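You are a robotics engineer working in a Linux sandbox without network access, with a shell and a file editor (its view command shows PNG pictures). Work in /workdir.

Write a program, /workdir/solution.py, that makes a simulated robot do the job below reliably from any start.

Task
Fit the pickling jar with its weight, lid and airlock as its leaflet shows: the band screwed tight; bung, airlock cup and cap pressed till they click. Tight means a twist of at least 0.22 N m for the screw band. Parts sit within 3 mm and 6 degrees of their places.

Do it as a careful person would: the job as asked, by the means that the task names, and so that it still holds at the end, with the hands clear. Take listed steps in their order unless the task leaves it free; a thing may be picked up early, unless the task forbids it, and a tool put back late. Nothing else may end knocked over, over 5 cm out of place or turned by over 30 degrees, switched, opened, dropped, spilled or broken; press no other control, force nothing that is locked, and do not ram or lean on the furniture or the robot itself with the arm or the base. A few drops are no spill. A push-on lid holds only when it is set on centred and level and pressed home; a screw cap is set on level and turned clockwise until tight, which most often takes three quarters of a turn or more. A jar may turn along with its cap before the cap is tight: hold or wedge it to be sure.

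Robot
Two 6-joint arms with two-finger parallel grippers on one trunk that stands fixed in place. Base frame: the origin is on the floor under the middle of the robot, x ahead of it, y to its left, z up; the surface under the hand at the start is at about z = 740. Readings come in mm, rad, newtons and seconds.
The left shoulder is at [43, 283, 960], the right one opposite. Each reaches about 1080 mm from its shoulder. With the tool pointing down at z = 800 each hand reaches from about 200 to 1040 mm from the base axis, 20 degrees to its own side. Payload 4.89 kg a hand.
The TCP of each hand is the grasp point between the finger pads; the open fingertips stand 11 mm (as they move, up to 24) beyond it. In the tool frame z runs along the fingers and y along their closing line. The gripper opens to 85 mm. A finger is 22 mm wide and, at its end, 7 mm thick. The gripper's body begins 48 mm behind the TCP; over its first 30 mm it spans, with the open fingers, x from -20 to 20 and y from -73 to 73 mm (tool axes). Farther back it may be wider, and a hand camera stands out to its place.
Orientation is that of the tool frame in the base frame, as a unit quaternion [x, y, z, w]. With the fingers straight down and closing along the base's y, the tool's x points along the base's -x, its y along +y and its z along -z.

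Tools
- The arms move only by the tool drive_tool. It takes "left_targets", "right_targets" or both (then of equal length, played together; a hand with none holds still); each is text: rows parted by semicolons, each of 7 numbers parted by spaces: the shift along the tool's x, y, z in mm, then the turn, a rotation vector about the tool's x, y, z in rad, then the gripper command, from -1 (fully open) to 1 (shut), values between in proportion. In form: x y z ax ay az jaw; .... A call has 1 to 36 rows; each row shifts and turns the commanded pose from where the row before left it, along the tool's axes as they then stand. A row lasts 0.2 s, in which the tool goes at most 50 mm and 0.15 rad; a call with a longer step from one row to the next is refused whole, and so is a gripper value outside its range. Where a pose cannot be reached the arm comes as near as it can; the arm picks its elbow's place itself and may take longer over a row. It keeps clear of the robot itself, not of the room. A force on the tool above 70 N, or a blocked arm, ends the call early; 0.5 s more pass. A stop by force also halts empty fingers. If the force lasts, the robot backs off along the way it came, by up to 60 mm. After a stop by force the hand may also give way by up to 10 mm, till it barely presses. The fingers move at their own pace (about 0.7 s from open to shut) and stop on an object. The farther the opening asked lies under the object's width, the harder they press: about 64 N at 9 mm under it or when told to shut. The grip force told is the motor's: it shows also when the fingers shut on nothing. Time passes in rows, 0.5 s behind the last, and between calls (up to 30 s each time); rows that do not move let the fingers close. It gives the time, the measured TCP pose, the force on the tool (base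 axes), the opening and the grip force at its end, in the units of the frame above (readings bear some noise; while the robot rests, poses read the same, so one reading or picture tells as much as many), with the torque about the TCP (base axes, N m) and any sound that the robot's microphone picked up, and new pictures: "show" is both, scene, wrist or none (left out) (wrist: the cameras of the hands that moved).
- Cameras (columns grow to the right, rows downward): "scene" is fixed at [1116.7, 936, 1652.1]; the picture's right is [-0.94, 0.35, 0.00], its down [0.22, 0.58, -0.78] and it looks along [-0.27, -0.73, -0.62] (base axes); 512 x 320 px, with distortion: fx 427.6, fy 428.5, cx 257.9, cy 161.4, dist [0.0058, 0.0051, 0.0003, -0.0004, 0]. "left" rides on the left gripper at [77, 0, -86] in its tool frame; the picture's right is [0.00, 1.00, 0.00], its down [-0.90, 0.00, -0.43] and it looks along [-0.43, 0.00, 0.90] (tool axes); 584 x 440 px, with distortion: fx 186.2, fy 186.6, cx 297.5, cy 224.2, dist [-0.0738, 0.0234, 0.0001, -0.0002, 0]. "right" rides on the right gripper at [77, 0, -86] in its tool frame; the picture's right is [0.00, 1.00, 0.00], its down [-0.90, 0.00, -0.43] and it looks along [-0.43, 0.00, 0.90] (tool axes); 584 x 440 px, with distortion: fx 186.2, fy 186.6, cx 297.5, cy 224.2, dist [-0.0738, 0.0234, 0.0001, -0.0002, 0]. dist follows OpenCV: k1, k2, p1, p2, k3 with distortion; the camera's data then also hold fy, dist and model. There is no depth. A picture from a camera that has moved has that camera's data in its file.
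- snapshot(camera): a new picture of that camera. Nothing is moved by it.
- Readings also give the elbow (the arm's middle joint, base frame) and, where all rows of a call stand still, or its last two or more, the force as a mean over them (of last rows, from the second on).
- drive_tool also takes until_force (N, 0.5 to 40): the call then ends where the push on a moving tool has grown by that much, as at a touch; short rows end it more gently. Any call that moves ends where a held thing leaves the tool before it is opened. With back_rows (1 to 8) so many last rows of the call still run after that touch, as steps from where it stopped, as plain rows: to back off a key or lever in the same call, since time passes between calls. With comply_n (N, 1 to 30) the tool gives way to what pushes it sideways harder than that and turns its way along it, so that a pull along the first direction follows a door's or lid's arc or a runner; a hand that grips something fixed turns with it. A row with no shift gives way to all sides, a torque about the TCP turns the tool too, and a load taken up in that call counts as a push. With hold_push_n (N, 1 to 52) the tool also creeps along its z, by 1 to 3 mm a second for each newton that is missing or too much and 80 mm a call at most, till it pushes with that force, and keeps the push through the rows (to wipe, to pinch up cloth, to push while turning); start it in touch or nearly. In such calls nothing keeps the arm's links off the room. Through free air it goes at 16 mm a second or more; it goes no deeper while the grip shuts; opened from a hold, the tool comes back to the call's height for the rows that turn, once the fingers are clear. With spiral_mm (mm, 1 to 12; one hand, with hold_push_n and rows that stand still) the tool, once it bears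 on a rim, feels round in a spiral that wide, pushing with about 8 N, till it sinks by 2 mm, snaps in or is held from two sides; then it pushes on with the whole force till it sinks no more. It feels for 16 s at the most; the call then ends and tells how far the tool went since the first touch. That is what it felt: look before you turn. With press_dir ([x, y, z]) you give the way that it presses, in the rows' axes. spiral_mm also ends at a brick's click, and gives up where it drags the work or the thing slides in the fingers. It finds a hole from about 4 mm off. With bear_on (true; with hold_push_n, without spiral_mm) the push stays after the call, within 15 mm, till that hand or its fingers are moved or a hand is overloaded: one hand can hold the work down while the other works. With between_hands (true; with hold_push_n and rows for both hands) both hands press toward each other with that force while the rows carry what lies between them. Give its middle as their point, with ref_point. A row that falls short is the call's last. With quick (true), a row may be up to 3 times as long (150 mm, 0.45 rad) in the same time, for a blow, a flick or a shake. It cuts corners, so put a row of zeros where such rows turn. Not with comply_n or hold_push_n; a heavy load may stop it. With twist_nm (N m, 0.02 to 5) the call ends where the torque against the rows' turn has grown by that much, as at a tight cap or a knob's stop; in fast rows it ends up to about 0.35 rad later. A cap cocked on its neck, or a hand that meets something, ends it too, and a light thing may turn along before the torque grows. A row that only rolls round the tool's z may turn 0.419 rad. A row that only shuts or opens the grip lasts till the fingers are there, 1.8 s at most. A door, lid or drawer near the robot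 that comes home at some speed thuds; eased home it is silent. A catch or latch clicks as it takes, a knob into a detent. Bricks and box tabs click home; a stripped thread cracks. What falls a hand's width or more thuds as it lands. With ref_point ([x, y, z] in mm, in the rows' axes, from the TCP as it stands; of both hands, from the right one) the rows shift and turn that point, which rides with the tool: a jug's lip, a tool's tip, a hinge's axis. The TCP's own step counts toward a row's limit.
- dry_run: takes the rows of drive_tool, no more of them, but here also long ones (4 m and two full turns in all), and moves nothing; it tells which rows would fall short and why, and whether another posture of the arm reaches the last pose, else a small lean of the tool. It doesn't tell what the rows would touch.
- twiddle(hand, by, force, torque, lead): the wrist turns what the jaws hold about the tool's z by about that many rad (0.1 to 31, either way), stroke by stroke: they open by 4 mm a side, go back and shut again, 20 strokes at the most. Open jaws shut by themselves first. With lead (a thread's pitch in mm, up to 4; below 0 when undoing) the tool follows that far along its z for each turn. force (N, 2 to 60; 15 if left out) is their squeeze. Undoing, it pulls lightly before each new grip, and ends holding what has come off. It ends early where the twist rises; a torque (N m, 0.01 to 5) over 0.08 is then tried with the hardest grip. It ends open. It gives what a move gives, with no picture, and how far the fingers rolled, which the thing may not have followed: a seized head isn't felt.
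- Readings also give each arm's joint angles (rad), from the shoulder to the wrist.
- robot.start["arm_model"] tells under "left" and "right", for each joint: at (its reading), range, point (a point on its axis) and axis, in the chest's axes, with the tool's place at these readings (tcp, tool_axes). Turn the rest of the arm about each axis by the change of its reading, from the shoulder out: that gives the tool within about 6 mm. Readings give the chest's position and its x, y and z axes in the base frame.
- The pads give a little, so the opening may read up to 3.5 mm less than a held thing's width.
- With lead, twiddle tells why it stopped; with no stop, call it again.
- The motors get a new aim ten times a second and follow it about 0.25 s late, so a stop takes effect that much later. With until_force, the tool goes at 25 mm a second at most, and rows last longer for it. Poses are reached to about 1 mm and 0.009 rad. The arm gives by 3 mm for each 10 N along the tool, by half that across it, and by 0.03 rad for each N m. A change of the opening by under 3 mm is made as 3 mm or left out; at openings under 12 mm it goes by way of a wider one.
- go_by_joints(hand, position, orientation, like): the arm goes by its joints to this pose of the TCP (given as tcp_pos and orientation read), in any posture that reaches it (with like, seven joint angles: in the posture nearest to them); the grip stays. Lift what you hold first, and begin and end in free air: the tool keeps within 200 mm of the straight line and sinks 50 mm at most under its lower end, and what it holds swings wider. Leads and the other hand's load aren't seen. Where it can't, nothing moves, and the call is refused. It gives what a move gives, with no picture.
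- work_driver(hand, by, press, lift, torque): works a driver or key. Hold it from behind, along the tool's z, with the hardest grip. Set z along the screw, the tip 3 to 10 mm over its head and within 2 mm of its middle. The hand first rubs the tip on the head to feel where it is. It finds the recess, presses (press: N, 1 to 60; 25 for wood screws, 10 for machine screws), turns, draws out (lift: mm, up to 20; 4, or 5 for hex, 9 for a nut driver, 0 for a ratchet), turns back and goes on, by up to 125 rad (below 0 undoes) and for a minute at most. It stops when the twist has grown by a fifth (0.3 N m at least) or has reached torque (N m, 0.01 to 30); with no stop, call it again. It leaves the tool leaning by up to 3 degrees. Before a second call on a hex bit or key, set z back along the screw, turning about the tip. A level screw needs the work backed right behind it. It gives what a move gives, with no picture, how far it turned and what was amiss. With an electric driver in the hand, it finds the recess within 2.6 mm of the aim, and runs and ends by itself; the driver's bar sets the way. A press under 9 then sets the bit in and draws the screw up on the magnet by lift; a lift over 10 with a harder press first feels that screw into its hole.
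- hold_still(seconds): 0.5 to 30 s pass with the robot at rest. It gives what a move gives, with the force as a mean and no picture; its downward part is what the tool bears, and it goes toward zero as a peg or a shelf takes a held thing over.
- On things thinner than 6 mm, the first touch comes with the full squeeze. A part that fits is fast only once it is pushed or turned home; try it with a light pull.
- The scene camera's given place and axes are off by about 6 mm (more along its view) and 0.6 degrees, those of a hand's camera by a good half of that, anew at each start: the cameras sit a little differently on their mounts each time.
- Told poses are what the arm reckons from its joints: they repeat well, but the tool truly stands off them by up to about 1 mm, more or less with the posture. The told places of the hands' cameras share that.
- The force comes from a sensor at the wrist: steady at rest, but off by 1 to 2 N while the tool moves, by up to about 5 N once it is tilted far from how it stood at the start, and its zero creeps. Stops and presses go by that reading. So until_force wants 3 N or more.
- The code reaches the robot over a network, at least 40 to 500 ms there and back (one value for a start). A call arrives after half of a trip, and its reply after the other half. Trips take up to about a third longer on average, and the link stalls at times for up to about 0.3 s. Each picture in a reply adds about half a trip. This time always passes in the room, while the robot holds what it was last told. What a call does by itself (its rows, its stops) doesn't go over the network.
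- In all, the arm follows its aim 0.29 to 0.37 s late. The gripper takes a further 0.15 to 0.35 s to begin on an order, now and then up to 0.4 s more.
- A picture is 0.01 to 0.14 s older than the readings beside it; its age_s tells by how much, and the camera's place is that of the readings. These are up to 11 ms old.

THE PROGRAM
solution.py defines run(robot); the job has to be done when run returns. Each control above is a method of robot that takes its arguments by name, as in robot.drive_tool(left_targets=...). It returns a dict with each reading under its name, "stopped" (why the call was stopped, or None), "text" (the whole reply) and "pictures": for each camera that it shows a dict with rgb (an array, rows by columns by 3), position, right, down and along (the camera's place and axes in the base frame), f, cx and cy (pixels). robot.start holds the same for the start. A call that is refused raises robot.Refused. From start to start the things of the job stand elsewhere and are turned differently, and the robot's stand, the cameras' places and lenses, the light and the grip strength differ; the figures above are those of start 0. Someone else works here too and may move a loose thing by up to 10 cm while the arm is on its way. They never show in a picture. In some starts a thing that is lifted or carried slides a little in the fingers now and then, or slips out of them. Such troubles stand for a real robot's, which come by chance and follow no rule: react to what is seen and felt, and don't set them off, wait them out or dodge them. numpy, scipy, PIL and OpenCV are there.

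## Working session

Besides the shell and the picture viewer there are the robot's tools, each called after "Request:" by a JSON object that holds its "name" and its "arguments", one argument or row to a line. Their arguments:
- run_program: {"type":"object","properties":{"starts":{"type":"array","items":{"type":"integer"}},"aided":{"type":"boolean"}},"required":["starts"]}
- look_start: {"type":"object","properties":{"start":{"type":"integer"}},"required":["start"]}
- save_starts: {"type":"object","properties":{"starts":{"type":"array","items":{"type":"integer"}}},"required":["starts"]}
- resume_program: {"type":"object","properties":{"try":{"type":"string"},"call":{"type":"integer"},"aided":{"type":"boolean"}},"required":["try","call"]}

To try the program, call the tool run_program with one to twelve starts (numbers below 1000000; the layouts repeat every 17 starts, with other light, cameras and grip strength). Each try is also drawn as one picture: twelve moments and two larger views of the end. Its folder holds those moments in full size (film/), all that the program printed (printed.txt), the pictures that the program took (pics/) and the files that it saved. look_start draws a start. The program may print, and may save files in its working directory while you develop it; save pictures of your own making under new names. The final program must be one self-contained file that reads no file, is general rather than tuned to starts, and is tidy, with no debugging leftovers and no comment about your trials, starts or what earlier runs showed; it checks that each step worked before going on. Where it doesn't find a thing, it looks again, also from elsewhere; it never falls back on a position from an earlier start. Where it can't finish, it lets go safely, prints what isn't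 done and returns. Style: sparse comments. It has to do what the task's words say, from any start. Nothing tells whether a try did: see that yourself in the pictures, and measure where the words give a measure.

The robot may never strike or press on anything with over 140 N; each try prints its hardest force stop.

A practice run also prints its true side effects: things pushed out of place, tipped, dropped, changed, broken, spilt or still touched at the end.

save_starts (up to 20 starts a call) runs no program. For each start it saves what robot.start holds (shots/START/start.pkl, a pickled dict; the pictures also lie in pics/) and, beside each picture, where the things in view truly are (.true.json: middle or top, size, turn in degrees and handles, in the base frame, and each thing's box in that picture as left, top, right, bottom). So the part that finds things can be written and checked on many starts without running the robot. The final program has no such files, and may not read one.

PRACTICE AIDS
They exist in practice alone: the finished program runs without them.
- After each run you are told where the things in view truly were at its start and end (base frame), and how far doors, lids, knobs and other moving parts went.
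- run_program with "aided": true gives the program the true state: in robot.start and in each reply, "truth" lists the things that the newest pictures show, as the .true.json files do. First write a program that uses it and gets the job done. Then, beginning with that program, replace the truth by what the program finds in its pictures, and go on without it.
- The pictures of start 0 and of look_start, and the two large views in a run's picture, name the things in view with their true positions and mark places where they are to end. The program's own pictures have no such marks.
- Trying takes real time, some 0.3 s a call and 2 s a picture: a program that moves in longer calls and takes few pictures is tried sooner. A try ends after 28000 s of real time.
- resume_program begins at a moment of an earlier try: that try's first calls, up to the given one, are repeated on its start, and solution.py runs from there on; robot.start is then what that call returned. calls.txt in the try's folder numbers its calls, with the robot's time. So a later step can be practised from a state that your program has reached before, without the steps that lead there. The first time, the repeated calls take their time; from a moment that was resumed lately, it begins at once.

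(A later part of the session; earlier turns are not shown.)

```bash
cd /workdir; ls -la . src dev; wc -l src/*.py dev/*.py; ls runs
```

```text
.:
total 88
drwxr-xr-x  9 agent agent  4096 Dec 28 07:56 .
drwxr-xr-x 22 root  root   4096 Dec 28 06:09 ..
drwxr-xr-x  2 agent agent  4096 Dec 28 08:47 dev
drwxr-xr-x  2 agent agent  4096 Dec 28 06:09 pics
drwxr-xr-x 27 agent agent  4096 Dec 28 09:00 runs
drwxr-xr-x 25 agent agent  4096 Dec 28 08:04 shots
-rw-r--r--  1 agent agent 49009 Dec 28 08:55 solution.py
drwxr-xr-x  2 agent agent  4096 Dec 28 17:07 src
drwxr-xr-x  3 agent agent  4096 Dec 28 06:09 start0
drwxr-xr-x  2 agent agent  4096 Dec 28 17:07 v

dev:
total 56
drwxr-xr-x 2 agent agent 4096 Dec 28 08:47 .
drwxr-xr-x 9 agent agent 4096 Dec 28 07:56 ..
-rw-r--r-- 1 agent agent 5120 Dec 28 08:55 aid1.py
-rw-r--r-- 1 agent agent 3539 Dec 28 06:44 base0.py
-rwxr-xr-x 1 agent agent  292 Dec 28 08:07 build.sh
-rw-r--r-- 1 agent agent  414 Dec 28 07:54 cam.py
-rw-r--r-- 1 agent agent 2608 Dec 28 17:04 dv.py
-rw-r--r-- 1 agent agent 2303 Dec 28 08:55 fake.py
-rw-r--r-- 1 agent agent  671 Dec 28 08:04 lay.py
-rw-r--r-- 1 agent agent 1583 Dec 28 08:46 logs.py
-rw-r--r-- 1 agent agent  720 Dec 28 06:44 mont.py
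-rw-r--r-- 1 agent agent  441 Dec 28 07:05 pl.py
-rw-r--r-- 1 agent agent  707 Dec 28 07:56 t_kin.py

src:
total 80
drwxr-xr-x 2 agent agent  4096 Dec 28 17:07 .
drwxr-xr-x 9 agent agent  4096 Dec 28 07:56 ..
-rw-r--r-- 1 agent agent  2209 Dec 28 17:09 a_geom.py
-rw-r--r-- 1 agent agent  5569 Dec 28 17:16 b_parts.py
-rw-r--r-- 1 agent agent  4700 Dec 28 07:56 c_kin.py
-rw-r--r-- 1 agent agent  7866 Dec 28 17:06 d_view.py
-rw-r--r-- 1 agent agent  4784 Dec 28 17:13 e_fit.py
-rw-r--r-- 1 agent agent  9095 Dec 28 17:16 e_table.py
-rw-r--r-- 1 agent agent  7090 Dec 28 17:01 f_hand.py
-rw-r--r-- 1 agent agent 13626 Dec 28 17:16 g_job.py
   81 src/a_geom.py
  112 src/b_parts.py
   85 src/c_kin.py
  137 src/d_view.py
   87 src/e_fit.py
  145 src/e_table.py
  156 src/f_hand.py
  273 src/g_job.py
   87 dev/aid1.py
   71 dev/base0.py
    7 dev/cam.py
   45 dev/dv.py
   38 dev/fake.py
    9 dev/lay.py
   25 dev/logs.py
   14 dev/mont.py
    7 dev/pl.py
   11 dev/t_kin.py
 1390 total
002_start5
003_start0
004_start0
005_start6
006_start6
007_start6
008_start6
009_start6
010_start6
011_start2
013_start102
013_start103
013_start111
014_start204
014_start205
014_start206
014_start207
014_start208
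014_start209
014_start210
014_start211
014_start212
014_start213
014_start216
014_start218
```

```bash
cd /workdir; cat src/a_geom.py src/b_parts.py
```

```text
"""Fits the pickling jar: follower, weight, lid, band, bung, airlock cup, bell and cap.

Lengths are in mm and angles in rad; places are in the base frame unless a name says otherwise.
"""
from dataclasses import dataclass
from functools import cache, cached_property
from itertools import combinations, pairwise

import cv2
import numpy as np
from scipy import ndimage, optimize
from scipy.spatial import ConvexHull, cKDTree
from scipy.spatial.transform import Rotation

TABLE = 740.0
TRAY_FLOOR = TABLE + 6
UP = np.array([0.0, 0.0, 1.0])
DOWN = np.diag([-1.0, 1.0, -1.0])
FULL_OPENING = 85.2
CAMERA = np.array([[0, -0.903, -0.43, 77], [1, 0, 0, 0], [0, -0.43, 0.903, -86], [0, 0, 0, 1]])


class Trouble(Exception):
    """A step did not work."""


def unit(v):
    v = np.asarray(v, float)
    return v / np.maximum(np.linalg.norm(v, axis=-1, keepdims=True), 1e-9)


def rotation(vector):
    return Rotation.from_rotvec(vector).as_matrix()


def rotation_vector(matrix):
    return Rotation.from_matrix(matrix).as_rotvec()


def angle_between(a, b):
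    return float(np.arccos(np.clip(unit(a) @ unit(b), -1, 1)))


def frame(place=(0, 0, 0), axes=np.eye(3)):
    pose = np.eye(4)
    pose[:3, :3], pose[:3, 3] = axes, place
    return pose


def shifted(pose, by):
    pose = np.array(pose, float)
    pose[..., :3, 3] += by
    return pose


def carry(pose, points):
    return np.asarray(points, float) @ pose[:3, :3].T + pose[:3, 3]


def lattice(counts, steps):
    """Points at these steps round the origin, so many to each side."""
    return np.mgrid[tuple(slice(-n, n + 1) for n in counts)].reshape(len(counts), -1).T * steps


def axis_frame(foot, axis):
    """A frame at foot whose z is axis."""
    axis = unit(axis)
    x = unit(np.cross([0, 1, 0] if abs(axis[1]) < 0.9 else [1, 0, 0], axis))
    return frame(foot, np.column_stack([x, np.cross(axis, x), axis]))


def tool_axes(yaw, lean=0.0):
    """Fingers down; a positive lean lowers the camera's side."""
    return rotation([0, 0, yaw]) @ rotation([0, -lean, 0]) @ DOWN


def fingertip(opening):
    """How far the fingertips stand beyond the TCP."""
    return np.sqrt(57.3 ** 2 - (36.8 - (FULL_OPENING - opening) / 2) ** 2) - 32.9


@dataclass
class Grip:
    """Fingers this far apart, whose tips reach inset past the point of a part's axis at height."""

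    width: float
    height: float
    inset: float
    slack: float = 11  # how much wider they open

    def hold(self, degrees):
        """The part's pose in the tool frame when the fingers lean so far from its axis."""
        lean = np.radians(degrees)
        pad = [np.clip(9 * np.sin(lean), -6, 6) * (abs(degrees) < 50), 0, fingertip(self.width) - self.inset]
        axes = tool_axes(0, lean)
        return np.linalg.inv(frame(UP * self.height - axes @ pad, axes))


@dataclass(eq=False)
class Part:
    """A round thing, whose pose has its origin at the foot and its z along the axis."""

    name: str
    colour: tuple  # as in View.colours, the brightness relative to the wood's
    outline: list  # half a section, anticlockwise, as (radius, height)
    seat: float = TABLE  # height of the foot when fitted
    entry: float = TABLE  # height of the foot where it first meets the part below
    entered: float = TABLE  # a foot lower than this has found its way in
    grip: Grip = None
    clear: bool = False
    pose: np.ndarray = None

    BORDER = 30

    def __post_init__(self):
        self.outline = np.array(self.outline, float)
        self.radius, self.height = self.outline.max(0)
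        self.rims = [(r, z) for r, z in self.outline if r > 0]
        self.flanks = [(a, b) for a, b in pairwise(self.outline) if b[1] > a[1]]
        solid = np.zeros((int(4 * (self.height + 2 * self.BORDER)) + 1, int(4 * (self.radius + self.BORDER)) + 1), np.uint8)
        cv2.fillPoly(solid, [np.round(4 * (self.outline + [0, self.BORDER])).astype(np.int32)], 1)
        self.field = (ndimage.distance_transform_edt(1 - solid) - ndimage.distance_transform_edt(solid)) / 4

    @cached_property
    def centre(self):
        """The height of the centre of mass."""
        heights, radii = np.nonzero(self.field < 0)
        return np.average(heights, weights=radii) / 4 - self.BORDER

    @cached_property
    def rests(self):
        """Poses in which it can rest with its centre over the origin; upright comes first."""
        corners = np.vstack([self.outline, self.outline * [-1, 1]]) - [0, self.centre]
        poses = [frame()]
        for (a, b), (out, up, depth) in zip(corners[(hull := ConvexHull(corners)).simplices], hull.equations):
            if self.grip and out > -0.01 and up > -0.99 and a @ (b - a) < 0 < b @ (b - a):
                lying = frame(-depth * UP, rotation([0, np.arctan2(out, -up), 0])) @ frame(-self.centre * UP)
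                poses += [frame(axes=rotation(turn * UP)) @ lying for turn in np.arange(24 if out > 0.01 else 1) * np.pi / 12]
        return poses

    @property
    def top(self):
        return carry(self.pose, [0, 0, self.height])

    @property
    def middle(self):
        return carry(self.pose, [0, 0, self.height / 2])

    @property
    def tilt(self):
        return angle_between(self.pose[:3, 2], UP)

    def distance(self, points):
        """Signed distance to the surface from points in the part's own frame."""
        r, z = np.hypot(points[..., 0], points[..., 1]), points[..., 2]
        near_r, near_z = np.minimum(r, self.radius + self.BORDER), np.clip(z, -self.BORDER, self.height + self.BORDER)
        near = self.field[(4 * (near_z + self.BORDER)).astype(int), (4 * near_r).astype(int)]
        return near + np.hypot(r - near_r, z - near_z)

    def skin(self, count=12):
        """Points on the rims of the outline, in the part's own frame."""
        turn = np.linspace(0, 2 * np.pi, count, endpoint=False)
        r, z = self.outline[:, :1], self.outline[:, 1:]
        return np.stack([r * np.cos(turn), r * np.sin(turn), z + 0 * turn], -1).reshape(-1, 3)


def make_sockets():
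    """The rings on the airlock's tray."""
    return [Part("tall socket", None, [(4.3, 0), (9.3, 0), (9.3, 17), (4.3, 17)]),
            Part("wide socket", None, [(7.7, 0), (12.3, 0), (12.3, 11), (7.7, 11)])]


def make_parts():
    """The jar, then its parts in the leaflet's order."""
    return [
        Part("jar", (0.01, -0.45, 0.06),
             [(0, 0), (45, 0), (45, 88), (26.5, 112), (26.5, 135), (23.5, 135), (23.5, 112), (42, 88), (0, 88)], clear=True),
        Part("follower", (-0.42, -0.65, -0.1), [(0, 0), (22, 0), (22, 3), (5, 3), (5, 40.5), (0, 40.5)],
             832, 875, 837, Grip(10, 35.5, 5.5, 6)),
        Part("weight", (0.05, -0.02, -0.25), [(6.2, 0), (21, 0), (21, 26), (6.2, 26)], 836, 875, 866, Grip(42, 21.5, 4.5)),
        Part("lid", (0.02, -0.03, 0.2), [(7.8, 0), (22, 0), (22, 6), (26.5, 6), (26.5, 8.3), (13.3, 8.3), (13.3, 21), (7.8, 21)],
             869, 875, 872, Grip(26.6, 16.5, 4.5)),
        Part("band", (0.17, -0.45, -0.45), [(27, 0), (29.2, 0), (29.2, 16), (19.8, 16), (19.8, 14), (27, 14)],
             864, 878, 872, Grip(58.5, 10.5, 5.5)),
        Part("bung", (0.72, -0.32, -0.7), [(4.2, 0), (7.5, 0), (8.5, 11), (12.3, 11), (12.2, 20.7), (4.2, 20.7)],
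             880, 890, 889, Grip(24.6, 16.5, 4.5)),
        Part("cup", (0.04, -0.05, 0.14), [(0, 0), (3.7, 0), (3.7, 18.3), (17, 18.3), (17, 66.4), (15.5, 66.4), (15.5, 20), (0, 20)],
             883, 901, 893, Grip(34, 48, 8), clear=True),
        Part("bell", (-0.48, 0.38, -0.3), [(10.5, 0), (12, 0), (12, 40.4), (0, 40.4), (0, 39), (10.5, 39)],
             904, 949, 925, Grip(24, 36.5, 4.5)),
        Part("cap", (0.17, -1.1, 0.1), [(17.5, 0), (20, 0), (20, 12.8), (0, 12.8), (0, 11), (17.5, 11)],
             941, 949, 945, Grip(40, 8.5, 4.5)),
    ]
```

```bash
cd /workdir; cat src/c_kin.py src/d_view.py src/e_fit.py
```

```text
class Arm:
    """Kinematics of one arm with its elbow up, for arrays of poses or joints."""

    def __init__(self, side, model, chest):
        at, axis = np.array(model["point"]), np.array(model["axis"])
        self.inward = 1 if side == "right" else -1
        self.base = np.asarray(chest) + at[0]
        across = axis[1]

        def length(a, b):
            return np.linalg.norm(np.cross(b - a, across))

        self.upper, self.fore, self.wrist = length(at[1], at[3]), length(at[3], at[4]), length(at[5], at[6]) / 2 ** 0.5
        self.offset = (at[5] - at[0]) @ across
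        self.hand = (np.array(model["tcp"]) - at[5]) @ np.array(model["tool_axes"])[2]
        limits = np.delete(np.array(model["range"]), 2, axis=0)
        self.low = np.maximum(limits[:, 0] + 0.12, [-9, -9, 0.22, -9, 0.3, -9])
        self.high = np.minimum(limits[:, 1] - 0.12, [9, 9, 9, 9, np.pi - 0.3, 9])

    def plane(self, first_joint):
        heading = self.inward * first_joint
        c, s, zero = np.cos(heading), np.sin(heading), np.zeros_like(heading)
        return np.stack([c, s, zero], -1), np.stack([-s, c, zero], -1)

    def joints(self, poses):
        """Joint angles for the poses, and whether each is within reach."""
        x, z = poses[..., :3, 0], poses[..., :3, 2]
        centre = poses[..., :3, 3] - self.hand * z - self.base
        radius = np.maximum(np.hypot(centre[..., 0], centre[..., 1]), 150)
        q1 = self.inward * (np.arctan2(centre[..., 1], centre[..., 0]) - np.arcsin(self.offset / radius))
        out, across = self.plane(q1)
        link = unit(np.cross(z, across))
        wrist = centre - self.wrist * link
        r, h = (wrist * out).sum(-1), wrist[..., 2]
        bend = (r * r + h * h - self.upper ** 2 - self.fore ** 2) / (2 * self.upper * self.fore)
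        q3 = np.arccos(np.clip(bend, -1, 1))
        q2 = np.arctan2(r, h) - np.arctan2(self.fore * np.sin(q3), self.upper + self.fore * np.cos(q3))
        q4 = q2 + q3 + np.arctan2(link[..., 2], (link * out).sum(-1))
        q5 = np.pi / 2 - self.inward * np.arcsin(np.clip((z * across).sum(-1), -1, 1))
        q6 = self.inward * np.arctan2((np.cross(link, -x) * z).sum(-1), (link * -x).sum(-1))
        q = np.stack([q1, q2, q3, q4, q5, q6], -1)
        return q, ((q > self.low) & (q < self.high)).all(-1)

    def chain(self, q):
        out, across = self.plane(q[..., 0])
        a, b = q[..., 1, None], q[..., 1, None] + q[..., 2, None]
        pitch, swing, roll = q[..., 3, None] - b, q[..., 4, None], self.inward * q[..., 5, None]
        elbow = self.base + self.upper * (np.sin(a) * out + np.cos(a) * UP)
        wrist = elbow + self.fore * (np.sin(b) * out + np.cos(b) * UP)
        link = np.cos(pitch) * out + np.sin(pitch) * UP
        z = np.sin(swing) * np.cross(across, link) + self.inward * np.cos(swing) * across
        x = -np.cos(roll) * link - np.sin(roll) * np.cross(z, link)
        poses = np.zeros(q.shape[:-1] + (4, 4))
        place = wrist + self.offset * across + self.wrist * link + self.hand * z
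        poses[..., :3, :] = np.stack([x, np.cross(z, x), z, place], -1)
        poses[..., 3, 3] = 1
        return poses, elbow, wrist, link, self.inward * across

    def poses(self, q):
        return self.chain(q)[0]

    def link_balls(self, q):
        """Centres and radii of balls that cover the arm up to the wrist."""
        _, elbow, wrist, link, inward = self.chain(q)
        balls = [(self.base + t * (elbow - self.base) + 138 * inward, 56) for t in np.arange(0.4, 1, 0.12)]
        balls += [(elbow + d * inward, 62) for d in (150, 95, 40, -10)]
        balls += [(elbow + t * (wrist - elbow) + 7 * inward, 54 - 12 * t) for t in np.arange(0.12, 1, 0.1)]
        balls += [(wrist + d * inward, 43) for d in (-20, 20, 60, 100)]
        balls += [(wrist + abs(self.offset) * inward + d * link, 43) for d in (-25, 15, 55)]
        return np.stack([c for c, _ in balls], -2), np.array([r for _, r in balls], float)


def gripper_balls(opening):
    """Balls (x, y, z, radius) in the tool frame that cover the gripper and its camera."""
    tip, half = fingertip(opening), opening / 2
    balls = [(0, 0, z, 41) for z in (-270, -235, -200, -165, -130)]
    balls += [(83, 0, -98, 21), (55, 0, -116, 14), (-42, 0, -90, 17), (-42, 0, -110, 17), (0, 0, -70, 24)]
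    for s in (-1, 1):
        balls += [(x, s * (half + 3.5), tip - 4, 4) for x in (-7.5, 0, 7.5)]
        balls += [(x, s * (half + 6), tip - z, 6.5) for x in (-5, 5) for z in (12, 23, 34)]
        balls += [(0, s * (half + 14), tip - 48, 16), (0, s * (half / 2 + 33), tip - 66, 20),
                  (0, s * (half / 5 + 46), tip - 90, 21), (0, s * 25, -82, 24)]
    return np.array(balls, float)


class View:
    """One picture with its camera; for a hand's camera also the tool's pose and opening."""

    def __init__(self, picture, mount=np.eye(4), tool=None, opening=None):
        self.rgb = picture["rgb"].astype(np.float32)
        self.told = frame(picture["position"], np.column_stack([picture[k] for k in ("right", "down", "along")]))
        self.pose, self.tool, self.opening = self.told @ mount, tool, opening
        self.focal = np.array([picture["f"], picture.get("fy", picture["f"])])
        self.centre = np.array([picture["cx"], picture["cy"]])
        self.dist = np.array(picture.get("dist", np.zeros(5)), float)

    def project(self, points, pose=None):
        pose = self.pose if pose is None else pose
        local = (points - pose[:3, 3]) @ pose[:3, :3]
        x, y = np.moveaxis(np.clip(local[..., :2] / np.maximum(local[..., 2:], 1e-3), -2.2, 2.2), -1, 0)
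        (k1, k2, p1, p2, k3), r = self.dist, x * x + y * y
        gain = 1 + r * (k1 + r * (k2 + r * k3))
        bent = [x * gain + 2 * p1 * x * y + p2 * (r + 2 * x * x), y * gain + p1 * (r + 2 * y * y) + 2 * p2 * x * y]
        return np.stack(bent, -1) * self.focal + self.centre

    def rays(self, pixels):
        """Directions through the pixels, in the camera's frame."""
        flat = ((np.asarray(pixels, float) - self.centre) / self.focal).reshape(-1, 1, 2)
        flat = cv2.undistortPointsIter(flat, np.eye(3), self.dist, None, None, (cv2.TERM_CRITERIA_COUNT, 20, 0))[:, 0]
        return unit(np.column_stack([flat, np.ones(len(flat))]))

    def ground(self, pixels, height):
        """Where the rays through the pixels reach that height."""
        rays = self.rays(pixels) @ self.pose[:3, :3].T
        return self.pose[:3, 3] + rays * ((height - self.pose[2, 3]) / np.minimum(rays[:, 2], -1e-3))[:, None]

    @staticmethod
    def sample(image, pixels):
        flat = np.asarray(pixels, np.float32).reshape(-1, 2)
        padded = np.pad(flat, ((0, -len(flat) % 256), (0, 0))).reshape(-1, 256, 2)
        values = cv2.remap(image, padded, None, cv2.INTER_LINEAR)
        return values.reshape(-1, *image.shape[2:])[:len(flat)].reshape(pixels.shape[:-1] + image.shape[2:])

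    def cover(self, *bodies):
        """A mask of what convex bodies, given by their corners, cover."""
        mask = np.zeros(self.rgb.shape[:2], np.uint8)
        for corners in bodies:
            lines = np.linspace(corners[:, None], corners[None], 4).reshape(-1, 3)
            lines = lines[(lines - self.pose[:3, 3]) @ self.pose[:3, 2] > 5]
            if len(lines):
                cv2.fillConvexPoly(mask, cv2.convexHull(np.round(self.project(lines)).astype(np.int32)), 1)
        return mask

    @cached_property
    def open(self):
        """1 where the gripper does not hide the scene."""
        mask = np.zeros(self.rgb.shape[:2], np.uint8)
        if self.tool is not None:
            mask = self.cover(*[carry(self.tool, corners) for corners in gripper_hulls(self.opening)])
        mask[[0, -1]] = mask[:, [0, -1]] = 1
        return (1 - cv2.dilate(mask, np.ones((5, 5), np.uint8))).astype(np.float32)

    def shows(self, points):
        return self.sample(self.open, self.project(points)) > 0.9

    @cached_property
    def colours(self):
        """Logarithms of red over green, blue over green, and green."""
        return np.log(cv2.GaussianBlur(self.rgb, (0, 0), 0.8) + 8) @ np.array([[1, 0, 0], [-1, -1, 1], [0, 1, 0]], np.float32)

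    @cached_property
    def tones(self):
        """Brightness and two colour differences, in which edges are looked for."""
        mix = np.array([[0.33, 0.34, 0.33], [0.9, -0.9, 0], [0.35, 0.35, -0.7]], np.float32)
        return cv2.GaussianBlur(self.rgb @ mix.T, (0, 0), 0.7)

    @cached_property
    def grain(self):
        """The doubled direction of the edge at each pixel, of length near 1 where it is distinct."""
        gx, gy = (cv2.Sobel(self.tones, -1, *order, scale=1 / 8) for order in ((1, 0), (0, 1)))
        tensor = np.stack([(gx * gx - gy * gy).sum(-1), 2 * (gx * gy).sum(-1), (gx * gx + gy * gy).sum(-1)], -1)
        tensor = cv2.GaussianBlur(tensor, (0, 0), 0.6)
        return tensor[..., :2] / (tensor[..., 2:] + self.faint ** 2) * self.open[..., None]

    @cached_property
    def faint(self):
        """The slope of an edge that only just stands out of the noise."""
        slopes = np.linalg.norm(self.tones[:, 2:] - self.tones[:, :-2], axis=-1) / 2
        return max(2.5 * np.percentile(slopes[self.open[:, 1:-1] > 0], 40), 3.0)

    def nearest_edges(self, pixels, normals, reach):
        """How far along each normal the likeliest edge lies, and how distinct it is."""
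        steps = np.arange(-2 * reach - 1.5, 2 * reach + 1.6, 0.5)
        along = np.arange(-1, 2)[:, None, None, None] * normals[:, None, ::-1] * [1, -1]
        lines = self.sample(self.tones, pixels[:, None] + steps[:, None] * normals[:, None] + along).mean(0)
        slope = np.linalg.norm(lines[:, 2:] - lines[:, :-2], axis=-1)
        before, peak, after = slope[:, :-2], slope[:, 1:-1], slope[:, 2:]
        places = steps[2:-2] + 0.25 * (before - after) / np.minimum(before - 2 * peak + after, -1e-6)
        merit = ((peak > before) & (peak >= after)) * np.sqrt(peak) * np.exp(-0.5 * (steps[2:-2] / reach) ** 2)
        best = np.arange(len(pixels)), merit.argmax(1)
        found = merit[best] > 0
        return places[best] * found, found * peak[best] ** 2 / (peak[best] ** 2 + 2 * self.faint ** 2)


def gripper_hulls(opening):
    """Convex pieces of the gripper, as corners in the tool frame."""
    tip, half = fingertip(opening), opening / 2
    sections = [(11, [(half, tip), (half + 7, tip), (half + 12.5, tip - 8), (half + 14, tip - 38), (half, tip - 38)]),
                (19, [(half + 1, tip - 37), (half + 16, tip - 35), (24, -62), (4, -62)]),
                (14, [(half + 6, tip - 40), (half + 20, tip - 33), (half / 2 + 54, tip - 72), (62, -90), (20, -70)]),
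                (37, [(0, -68), (42, -68), (42, -100), (0, -100)]), (19, [(0, -48), (26, -48), (26, -70), (0, -70)])]
    return [np.array([(x, s * y, z) for x in (-depth, depth) for y, z in outline]) for s in (-1, 1) for depth, outline in sections]


def find_mount(views):
    """How a hand's camera truly sits, relative to its told place, from features that several views share."""
    sift, spots = cv2.SIFT_create(900, contrastThreshold=0.015), []
    for view in views:
        mask = cv2.erode(view.open.astype(np.uint8), np.ones((13, 13), np.uint8))
        points, marks = sift.detectAndCompute(view.rgb.mean(-1).astype(np.uint8), mask)
        spots.append((view.rays([np.array(p.pt) - 0.25 for p in points]), marks))
    pairs = []
    for (a, (rays_a, marks_a)), (b, (rays_b, marks_b)) in combinations(zip(views, spots), 2):
        near = [(m.queryIdx, m.trainIdx) for m, n in cv2.BFMatcher().knnMatch(marks_a, marks_b, k=2) if m.distance < 0.7 * n.distance]
        if len(near) > 10:
            i, j = np.array(near).T
            pairs.append((a.told, b.told, rays_a[i], rays_b[j]))

    def misses(change):
        mount, errors = frame(change[:3], rotation(change[3:] / 500)), []
        for a, b, rays_a, rays_b in pairs:
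            a, b = a @ mount, b @ mount
            rays_a, rays_b, base = rays_a @ a[:3, :3].T, rays_b @ b[:3, :3].T, unit(b[:3, 3] - a[:3, 3])
            across_a, across_b = np.cross(rays_a, base), np.cross(rays_b, base)
            errors.append((across_a * rays_b).sum(1) / np.sqrt((across_a ** 2 + across_b ** 2).sum(1) + 1e-3))
        return np.concatenate(errors + [change / 2000]) * views[0].focal[0]

    change = np.zeros(6)
    for scale in (2, 0.6, 0.25):
        fit = optimize.least_squares(misses, change, loss="cauchy", f_scale=scale)
        change = fit.x
    return frame(change[:3], rotation(change[3:] / 500)), int((abs(fit.fun) < 0.5).sum()), fit
def visible_edges(part, pose, view, others=(), spacing=2.5):
    """Points on the edges of a part that a view shows, in the part's frame, with their pixels and normals."""
    eye = carry(np.linalg.inv(pose), view.pose[:3, 3])
    step = spacing * np.linalg.norm(eye) / view.focal[0]
    heading, lines = np.arctan2(eye[1], eye[0]), []
    for r, z in part.rims:
        count = max(int(2 * np.pi * r / step), 6)
        turn = heading + np.arange(count) * 2 * np.pi / count
        lines.append([(r + 0 * turn, turn + ahead, z + 0 * turn) for ahead in (0, 0.02)])
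    for (r0, z0), (r1, z1) in part.flanks:
        grazing = (r0 + (r1 - r0) * (eye[2] - z0) / (z1 - z0)) / max(np.hypot(*eye[:2]), 1e-3)
        count = int((z1 - z0) * np.hypot(*unit(eye)[:2]) / step)
        if abs(grazing) < 1 and count:
            share = np.tile((np.arange(count) + 0.5) / count, 2)
            turn = heading + np.repeat([-1, 1], count) * np.arccos(grazing)
            lines.append([(r0 + (r1 - r0) * s, turn, z0 + (z1 - z0) * s) for s in (share, share + 0.02)])
    r, turn, z = np.moveaxis(np.concatenate(lines, -1), 1, 0)
    points, ahead = np.stack([r * np.cos(turn), r * np.sin(turn), z], -1)
    pixels = view.project(carry(pose, points))
    normals = unit(view.project(carry(pose, ahead)) - pixels)[:, ::-1] * [1, -1]
    sight = points[:, None] + unit(eye - points)[:, None] * np.arange(1, 75, 1.5)[:, None]
    seen = (view.sample(view.open, pixels) > 0.9) & (part.distance(sight).min(1) > -0.45)
    for other in others:
        if not other.clear:
            seen &= other.distance(carry(np.linalg.inv(other.pose) @ pose, 2 * sight - points[:, None] - 0.5)).min(1) > -0.3
    return points[seen], pixels[seen], normals[seen]


def freedom(shift, turn=(0, 0, 0), axes=np.eye(3)):
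    """How far a part may be from its supposed pose: along and about the axes."""
    return np.kron(np.eye(2), axes) * np.concatenate([shift, turn])


def match_edges(part, pose, view, others, reach):
    """A function of the poses of part and camera that tells by how many pixels the part's edges miss those in the view."""
    points, pixels, normals = visible_edges(part, pose, view, others)
    if not len(points):
        return lambda pose, camera=None: np.zeros(0)
    offsets, weights = view.nearest_edges(pixels, normals, reach)

    def misses(pose, camera=None):
        error = ((view.project(carry(pose, points), camera) - pixels) * normals).sum(1) - offsets
        return np.sign(error) * np.sqrt(weights * np.log1p((error / (0.45 * reach)) ** 2))

    return misses


def fit_edges(part, pose, views, slack, others=(), reaches=(2.5, 1.6, 1.1, 0.9)):
    """The pose near the given one at which the part's edges lie best on those in the views."""
    pivot = carry(pose, UP * part.height / 2)

    def moved(change):
        shift, turn = np.split(slack @ change, 2)
        return frame(pivot + shift, rotation(turn)) @ shifted(pose, -pivot)

    change = np.zeros(6)
    for reach in reaches:
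        matches = [match_edges(part, moved(change), view, others, reach) for view in views]
        change = optimize.least_squares(lambda c: np.concatenate([c] + [m(moved(c)) for m in matches]), change, max_nfev=8, x_scale="jac").x
    return moved(change)


def edge_scores(part, pose, views, shifts, others=()):
    """For each shift of the part, how well its edges agree with the views, from about 0 to 1."""
    total, count = np.zeros(len(shifts)), 0
    for view in views:
        points, _, normals = visible_edges(part, pose, view, others)
        if len(points):
            doubled = np.column_stack([normals[:, 0] ** 2 - normals[:, 1] ** 2, 2 * normals[:, 0] * normals[:, 1]])
            total += (view.sample(view.grain, view.project(carry(pose, points) + shifts[:, None])) * doubled).sum((1, 2))
            count += len(points)
    return total / max(count, 20)


def match_resting(part, poses, views, shifts, others):
    """Tries each pose at all shifts and fits the likeliest; returns the best score and pose, upright if nearly so."""
    scores = np.array([edge_scores(part, pose, views, shifts, others) for pose in poses])
    fits = []
    for i in np.argsort(-scores.max(1))[:4]:
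        if scores[i].max() > 0.7 * scores.max() or not fits:
            pose = shifted(poses[i], shifts[scores[i].argmax()])
            pose = fit_edges(part, pose, views, freedom((2, 2, 1), (0.03, 0.03, 0.1)), others)
            if angle_between(pose[:3, 2], UP) < 0.09:
                pose = frame(carry(pose, UP * part.centre) - UP * part.centre)
                pose = fit_edges(part, pose, views, freedom((1, 1, 0.5)), others, (1.1, 0.9))
            fits.append((edge_scores(part, pose, views, np.zeros((1, 3)), others)[0], pose))
    return max(fits, key=lambda fit: fit[0])
```

```bash
cd /workdir; cat src/e_table.py
```

```text
class Table:
    """What stands on the table, as far as it has been seen."""

    LEAFLET = np.array([(96.5, 0), (-37, 265), (-96.5, 0)])
    LEAFLET_WIDTH = 420
    STEP = 3
    GRID = np.stack(np.meshgrid(np.arange(450, 1200, STEP), np.arange(-690, 691, STEP), [0.0], indexing="ij"), -1)[:, :, 0]

    def __init__(self):
        self.parts, self.sockets = make_parts(), make_sockets()
        self.leaflet = self.relief = None
        self.heaps = np.zeros((0, 3))

    def others(self, but):
        return [thing for thing in self.parts + self.sockets if thing.pose is not None and thing is not but]

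    def leaflet_distance(self, points):
        local = carry(np.linalg.inv(self.leaflet), points)
        front, top, back = self.LEAFLET
        faces = [(local[..., ::2] - a) @ unit([(b - a)[1], (a - b)[0]]) for a, b in ((front, top), (top, back))]
        beside = np.maximum(abs(local[..., 1]) - self.LEAFLET_WIDTH / 2, 0)
        return np.hypot(beside, np.maximum(np.max(faces + [local[..., 2] - top[1]], 0), 0))

    def distance(self, points, but=None):
        """How far each point is from the nearest thing."""
        distance = self.leaflet_distance(points) - 5
        for thing in self.others(but):
            distance = np.minimum(distance, thing.distance(carry(np.linalg.inv(thing.pose), points)))
        if len(self.heaps):
            distance = np.minimum(distance, cKDTree(self.heaps).query(points, distance_upper_bound=80)[0])
        return distance

    def find_leaflet(self, views):
        """Places the sheet so that it is white just inside its border and not just outside."""
        front, top, _ = np.insert(self.LEAFLET, 1, 0, axis=1)
        length, side = np.linalg.norm(top - front), self.LEAFLET_WIDTH / 2
        papers = [np.exp(-(view.colours[..., :2] ** 2).sum(-1) / 0.04) * (view.colours[..., 2] > 4.3) * view.open for view in views]
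        best = np.array([520.0, 0, 0])
        for step, counts in ((16, (13, 20, 6)), (6, (4, 4, 4)), (2, (4, 4, 4))):
            tries = best + lattice(counts, (step, step, step / 250))
            turns, scores = Rotation.from_rotvec(tries[:, 2:] * UP).as_matrix(), 0
            for sign in (1, -1):
                margin = sign * (step + 6)
                border = [(s * (side - margin), t * length) for s in (-1, 1) for t in np.linspace(0.05, 0.95, 7)]
                border += [(s * side, t) for s in np.linspace(-0.95, 0.95, 8) for t in (margin, length - margin)]
                points = [front + [0, y, 0] + t * (top - front) / length for y, t in border]
                points = np.array(points + [(x, s * (side - margin), 0) for s in (-1, 1) for x in np.linspace(-70, 80, 12)])
                points = points @ turns.transpose(0, 2, 1) + (tries * [1, 1, 0] + TABLE * UP)[:, None]
                scores += sign * sum(view.sample(paper, view.project(points)).mean(1) for view, paper in zip(views, papers))
            best = tries[scores.argmax()]
        if scores.max() < 0.05 * len(views):
            raise Trouble("the leaflet is not in sight")
        self.leaflet = frame((*best[:2], TABLE), rotation(best[2] * UP))
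        return scores.max() / len(views)

    @staticmethod
    def agreed(views, images, points, share=0.5):
        """A quantile of what the images show at the points, over the views that show them from near by."""
        values = np.array([view.sample(image, view.project(points)) for view, image in zip(views, images)])
        ranges = np.array([np.where(view.shows(points), np.linalg.norm(points - view.pose[:3, 3], axis=-1), np.inf) for view in views])
        values[~(ranges < ranges.min(0) + 200)] = np.inf
        values.sort(0)
        picks = (share * np.isfinite(values).sum(0)).astype(int)
        return np.nan_to_num(np.take_along_axis(values, picks[None], 0)[0], posinf=0)

    def overhead(self, views):
        """The colours just over the table as from straight above, and how they differ from the wood round them."""
        points = self.GRID + (TABLE + 18) * UP
        colours = self.agreed(views, [view.colours for view in views], points)
        wood = np.median(colours[(abs(points[..., :2] - [830, 0]) < [150, 400]).all(-1) & (colours[..., 2] > 0)], 0)
        colours[(self.leaflet_distance(points) < 3) | (colours[..., 2] == 0)] = wood
        around = cv2.resize(ndimage.median_filter(colours[::5, ::5], (11, 11, 1)), colours.shape[1::-1])
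        return colours - around * UP, colours - around

    def map_obstacles(self, views):
        """Notes low ridges, such as the trays' rims, and coloured heaps that are none of the parts."""
        edges = [cv2.dilate(np.linalg.norm(view.grain, axis=-1), np.ones((2, 2))) for view in views]
        self.relief = np.max([self.agreed(views, edges, self.GRID + z * UP, 0.3) for z in (TABLE + 10, TABLE + 22)], 0)
        points = self.GRID[::4, ::4, None] + np.arange(TABLE + 12, TABLE + 135, 12)[:, None] * UP
        tints = [abs(view.colours @ np.array([0.89, 0.46, 0], np.float32)) for view in views]
        self.heaps = np.zeros((0, 3))
        labels = ndimage.label((self.agreed(views, tints, points, 0.1) > 0.15) & (self.distance(points) > 14))[0]
        footprints = np.bincount(labels[..., 0].ravel())
        self.heaps = points[np.isin(labels, np.nonzero(footprints[1:] > 30)[0] + 1)]

    def likely_spots(self, part, overhead):
        """Places where a patch of the part's size and colour stands out, with the colour's mismatch."""
        blur = np.array([1, 1, 0]) * min(part.radius, 36) / 2.2 / self.STEP
        colours, contrast = (ndimage.gaussian_filter(m, blur) for m in overhead)
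        mismatch = np.linalg.norm((colours - part.colour) * [1.5, 1, 0.5], axis=-1)
        merit = np.minimum(np.linalg.norm(contrast * [1, 1, 0.5], axis=-1), 0.25) - mismatch
        merit -= 0.0015 * np.maximum(abs(self.GRID[..., :2] - [800, 0]) - [230, 430], 0).sum(-1)
        peaks = merit == ndimage.maximum_filter(merit, 7)
        spots = self.GRID[peaks] + (TABLE + 3) * UP
        free = self.distance(spots + 14 * UP, part) > 5
        for other in self.others(part):
            free &= np.linalg.norm((spots - other.middle)[:, :2], axis=1) > other.radius * (other.tilt < 0.4)
        return [(spots[i], mismatch[peaks][i]) for i in np.argsort(-merit[peaks]) if free[i]][:8]

    def find(self, part, views, overhead, least=0.3):
        """Looks for a part all over the table; its pose is None if it isn't there."""
        shifts = np.vstack([lattice([int(2.5 + part.radius / 5)] * 2 + [0], 2.4) + z * UP for z in (-3, 3)])
        spots, best, part.pose = self.likely_spots(part, overhead), (least, None), None
        for spot, mismatch in spots:
            if best[0] < 0.6 - mismatch / 2:
                around = spot + lattice((1, 1, 1), 15 + part.radius / 2) + part.centre * UP
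                near = sorted(views, key=lambda v: np.linalg.norm(v.pose[:3, 3] - spot) - 500 * v.shows(around).mean())[:4]
                score, pose = match_resting(part, [shifted(pose, spot) for pose in part.rests], near, shifts, self.others(part))
                LOG.append((part.name, 0, carry(pose, UP * part.height / 2), score, mismatch))
                best = max(best, (score - mismatch / 2, pose), key=lambda fit: fit[0])
        part.pose = best[1]

    def find_sockets(self, part, views):
        """Notes the tray's sockets near a part, where they may be in the fingers' way."""
        spot = frame((*part.middle[:2], TRAY_FLOOR))
        for socket in self.sockets:
            socket.pose, shifts = None, lattice((32, 32, 0), 1.6)
            shifts = shifts[self.distance(spot[:3, 3] + shifts + socket.height * UP) > socket.radius - 3]
            if len(shifts):
                score, pose = match_resting(socket, [spot], views, shifts, ())
                LOG.append((socket.name, score, pose))
                socket.pose = pose if score > 0.5 else None

    def cells(self, points):
        cells = np.round((points[..., :2] - self.GRID[0, 0, :2]) / self.STEP).astype(int)
        return tuple(np.moveaxis(np.clip(cells, 0, np.subtract(self.GRID.shape[:2], 1)), -1, 0))

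    def clutter(self, centres, radii):
        """How likely it is that the lowest of some balls come down on a ridge."""
        low = np.interp(centres[..., 2] - radii, (TABLE + 13, TABLE + 16, TABLE + 30), (1, 0.3, 0))
        return (low * np.maximum(self.relief[self.cells(centres)] - 0.4, 0)).max(-1)

    def note_bump(self, point):
        self.relief += 2 * (np.linalg.norm((self.GRID - point)[..., :2], axis=-1) < 7)

    def bare_spot(self, part):
        """A clear and even place on the table, not far from the jar."""
        spots = lattice((12, 30, 0), 10) + [740, 0, TABLE]
        room = np.min([self.distance(spots + z * UP, part) for z in (15, 70)], 0)
        cost = np.maximum(95 - room, 0) + 0.05 * np.linalg.norm(spots - self.parts[0].pose[:3, 3], axis=1)
        cost += 600 * ndimage.uniform_filter(1.0 * (self.relief > 0.7), 90 // self.STEP)[self.cells(spots)]
        return spots[(cost + 0.03 * np.linalg.norm(spots - part.middle, axis=1)).argmin()]


LOG = []
```

```bash
cd /workdir; cat src/f_hand.py
```

```text
class Slipped(Trouble):
    """The held part has left the fingers."""


class Hand:
    """One arm with its gripper and camera."""

    MARGIN = 18

    def __init__(self, job, side):
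        self.job, self.side = job, side
        self.sign = 1 if side == "left" else -1
        self.arm = Arm(side, job.reading["arm_model"][side], job.reading["chest position"])
        self.opening = FULL_OPENING
        self.load = self.grip = self.hold = self.other = None
        self.mount = np.eye(4)
        self.tare()

    def read(self, name):
        return np.array(self.job.reading[f"{self.side}_{name}"], float)

    @property
    def pose(self):
        return frame(self.read("tcp_pos"), Rotation.from_quat(self.read("orientation")).as_matrix())

    @property
    def joints(self):
        return np.delete(self.read("joint angles"), 2)

    @property
    def force(self):
        return self.read("wrist_force") - self.zero[0]

    @property
    def torque(self):
        return self.read("torque") - self.zero[1]

    def tare(self):
        self.zero = self.read("wrist_force"), self.read("torque")

    def send(self, rows, **options):
        """Plays the rows and tells whether they were stopped."""
        jaw = np.clip(1 - (self.opening + 0.5) / 43, -1, 1)
        for first in range(0, len(rows), 36):
            text = ";".join(" ".join(f"{v:.5f}" for v in (*row, jaw)) for row in rows[first:first + 36])
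            reply = self.job.reading = self.job.robot.drive_tool(**{f"{self.side}_targets": text}, **options)
            self.job.heard += str(reply.get("heard", ""))
            if self.load and "held thing" in (reply["stopped"] or ""):
                part, self.load = self.load, None
                raise Slipped(f"the {part.name} left the fingers")
            if reply["stopped"]:
                return True
        return False

    def follow(self, poses, pace=40, **options):
        """Goes through the poses in straight lines, at most pace mm a row."""
        rows, here = [], self.pose
        for pose in poses:
            shift, turn = pose[:3, 3] - here[:3, 3], rotation_vector(here[:3, :3].T @ pose[:3, :3])
            count = int(max(np.linalg.norm(shift) / pace, np.linalg.norm(turn) / 0.145)) + 1
            rows += [(*(shift / count @ here[:3, :3] @ rotation(turn * i / count)), *(turn / count)) for i in range(count)]
            here = pose
        return self.send(rows, **options)

    def move(self, *poses, pace=40):
        stopped = self.follow(poses, pace)
        if stopped or np.linalg.norm(self.pose[:3, 3] - poses[-1][:3, 3]) > 12:
            raise Trouble(f"the {self.side} arm was held up")

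    def shift(self, by, pace=40, **options):
        return self.follow([shifted(self.pose, by)], pace, **options)

    def settle(self, pose, pace=40):
        """Goes to the pose and trims what is left of the error."""
        for _ in range(4):
            self.move(pose, pace=pace)
            if np.linalg.norm((self.pose - pose)[:2, 3]) < 0.4:
                break

    def bear(self, force):
        """Moves up or down until the hand presses with that force."""
        floor = self.pose[2, 3] - 4
        for _ in range(5):
            missing = force - self.force[2]
            if abs(missing) < 1.5 + force / 10 or (missing > 0 and self.pose[2, 3] < floor):
                break
            self.shift(-0.48 * missing * UP, 3)

    def set_opening(self, opening):
        self.opening = min(opening, FULL_OPENING)
        self.send([np.zeros(6)])

    def balls(self, poses, opening, points=()):
        """Centres and radii of balls that cover the arm, the gripper and points in the tool frame."""
        balls = np.vstack([gripper_balls(opening), np.pad(np.reshape(points, (-1, 3)), ((0, 0), (0, 1)))])
        centres = np.einsum("...ij,nj->...ni", poses[..., :3, :3], balls[:, :3]) + poses[..., None, :3, 3]
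        links, link_radii = self.arm.link_balls(self.arm.joints(poses)[0])
        return np.concatenate([centres, links], -2), np.concatenate([balls[:, 3], link_radii + 6])

    def room(self, poses):
        """The clearance of arm and load at each pose."""
        centres, radii = self.balls(poses, self.opening, carry(self.hold, self.load.skin()) if self.load else ())
        distances = [self.job.table.distance(centres, self.load), self.other.distance(centres), centres[..., 2] - TABLE - 15]
        return (np.min(distances, 0) - radii).min(-1)

    def can_stand(self, poses):
        return self.arm.joints(poses)[1] & (self.room(poses) > 14)

    def distance(self, points):
        """How far each point is from this arm, with a wide berth."""
        body = carry(self.pose, [(0, 0, z) for z in range(-270, 1, 45)] + [CAMERA[:3, 3]])
        return cKDTree(np.vstack([self.arm.link_balls(self.joints)[0], body])).query(points, distance_upper_bound=200)[0] - 85

    def waypoints(self, pose):
        """Reachable joint angles at and over a pose."""
        inward = unit((self.arm.base - pose[:3, 3]) * [1, 1, 0])
        shifts = [np.zeros(3), -40 * pose[:3, 2], -90 * pose[:3, 2] + 40 * UP]
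        shifts += [up * UP + back * inward for up in (35, 80, 140, 210, 290) for back in (0, up / 2)]
        q, reachable = self.arm.joints(np.array([shifted(pose, s) for s in shifts]))
        return [q[0]] + list(q[1:][reachable[1:]])

    def route(self, goal):
        """The shortest clear way to the goal over a few waypoints, as poses."""
        first, last = self.waypoints(self.pose), self.waypoints(goal)
        high = self.arm.joints(np.array([frame((x, self.sign * 280, 1130), DOWN) for x in (600, 780)]))[0]
        nodes = np.array(first + last + list(high))
        places = self.arm.poses(nodes)[:, :3, 3]
        a, b = 0, len(first)
        ends = np.clip(self.room(np.array([self.pose, goal])), -3, 8) - 2

        def length(i, j):
            return max(np.linalg.norm(places[i] - places[j]), 260 * abs(nodes[i] - nodes[j]).max())

        def stretch(i, j, step):
            return self.arm.poses(np.linspace(nodes[i], nodes[j], int(length(i, j) / step) + 2))

        @cache
        def clear(i, j):
            poses = stretch(i, j, 12)
            wanted = [end + 0.15 * np.linalg.norm(poses[:, :3, 3] - places[k], axis=1) for end, k in zip(ends, (a, b))]
            return (self.room(poses) >= np.minimum(np.min(wanted, 0), self.MARGIN)).all()

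        ways = [list(dict.fromkeys([a, i, *via, j, b])) for i in range(b) for j in range(b, b + len(last))
                for via in ([], [len(nodes) - 2], [len(nodes) - 1])]
        for way in sorted(ways, key=lambda way: sum(length(*pair) + 5 for pair in pairwise(way))):
            if all(clear(*pair) for pair in pairwise(way)):
                return [pose for pair in pairwise(way) for pose in stretch(*pair, 33)][1:]
        raise Trouble(f"no clear way for the {self.side} arm")

    def travel(self, goal):
        self.move(*self.route(goal), pace=48)

    def park(self):
        rest = frame((520, self.sign * 520, 1090), DOWN)
        if np.linalg.norm(self.pose - rest) > 10:
            self.travel(rest)
```

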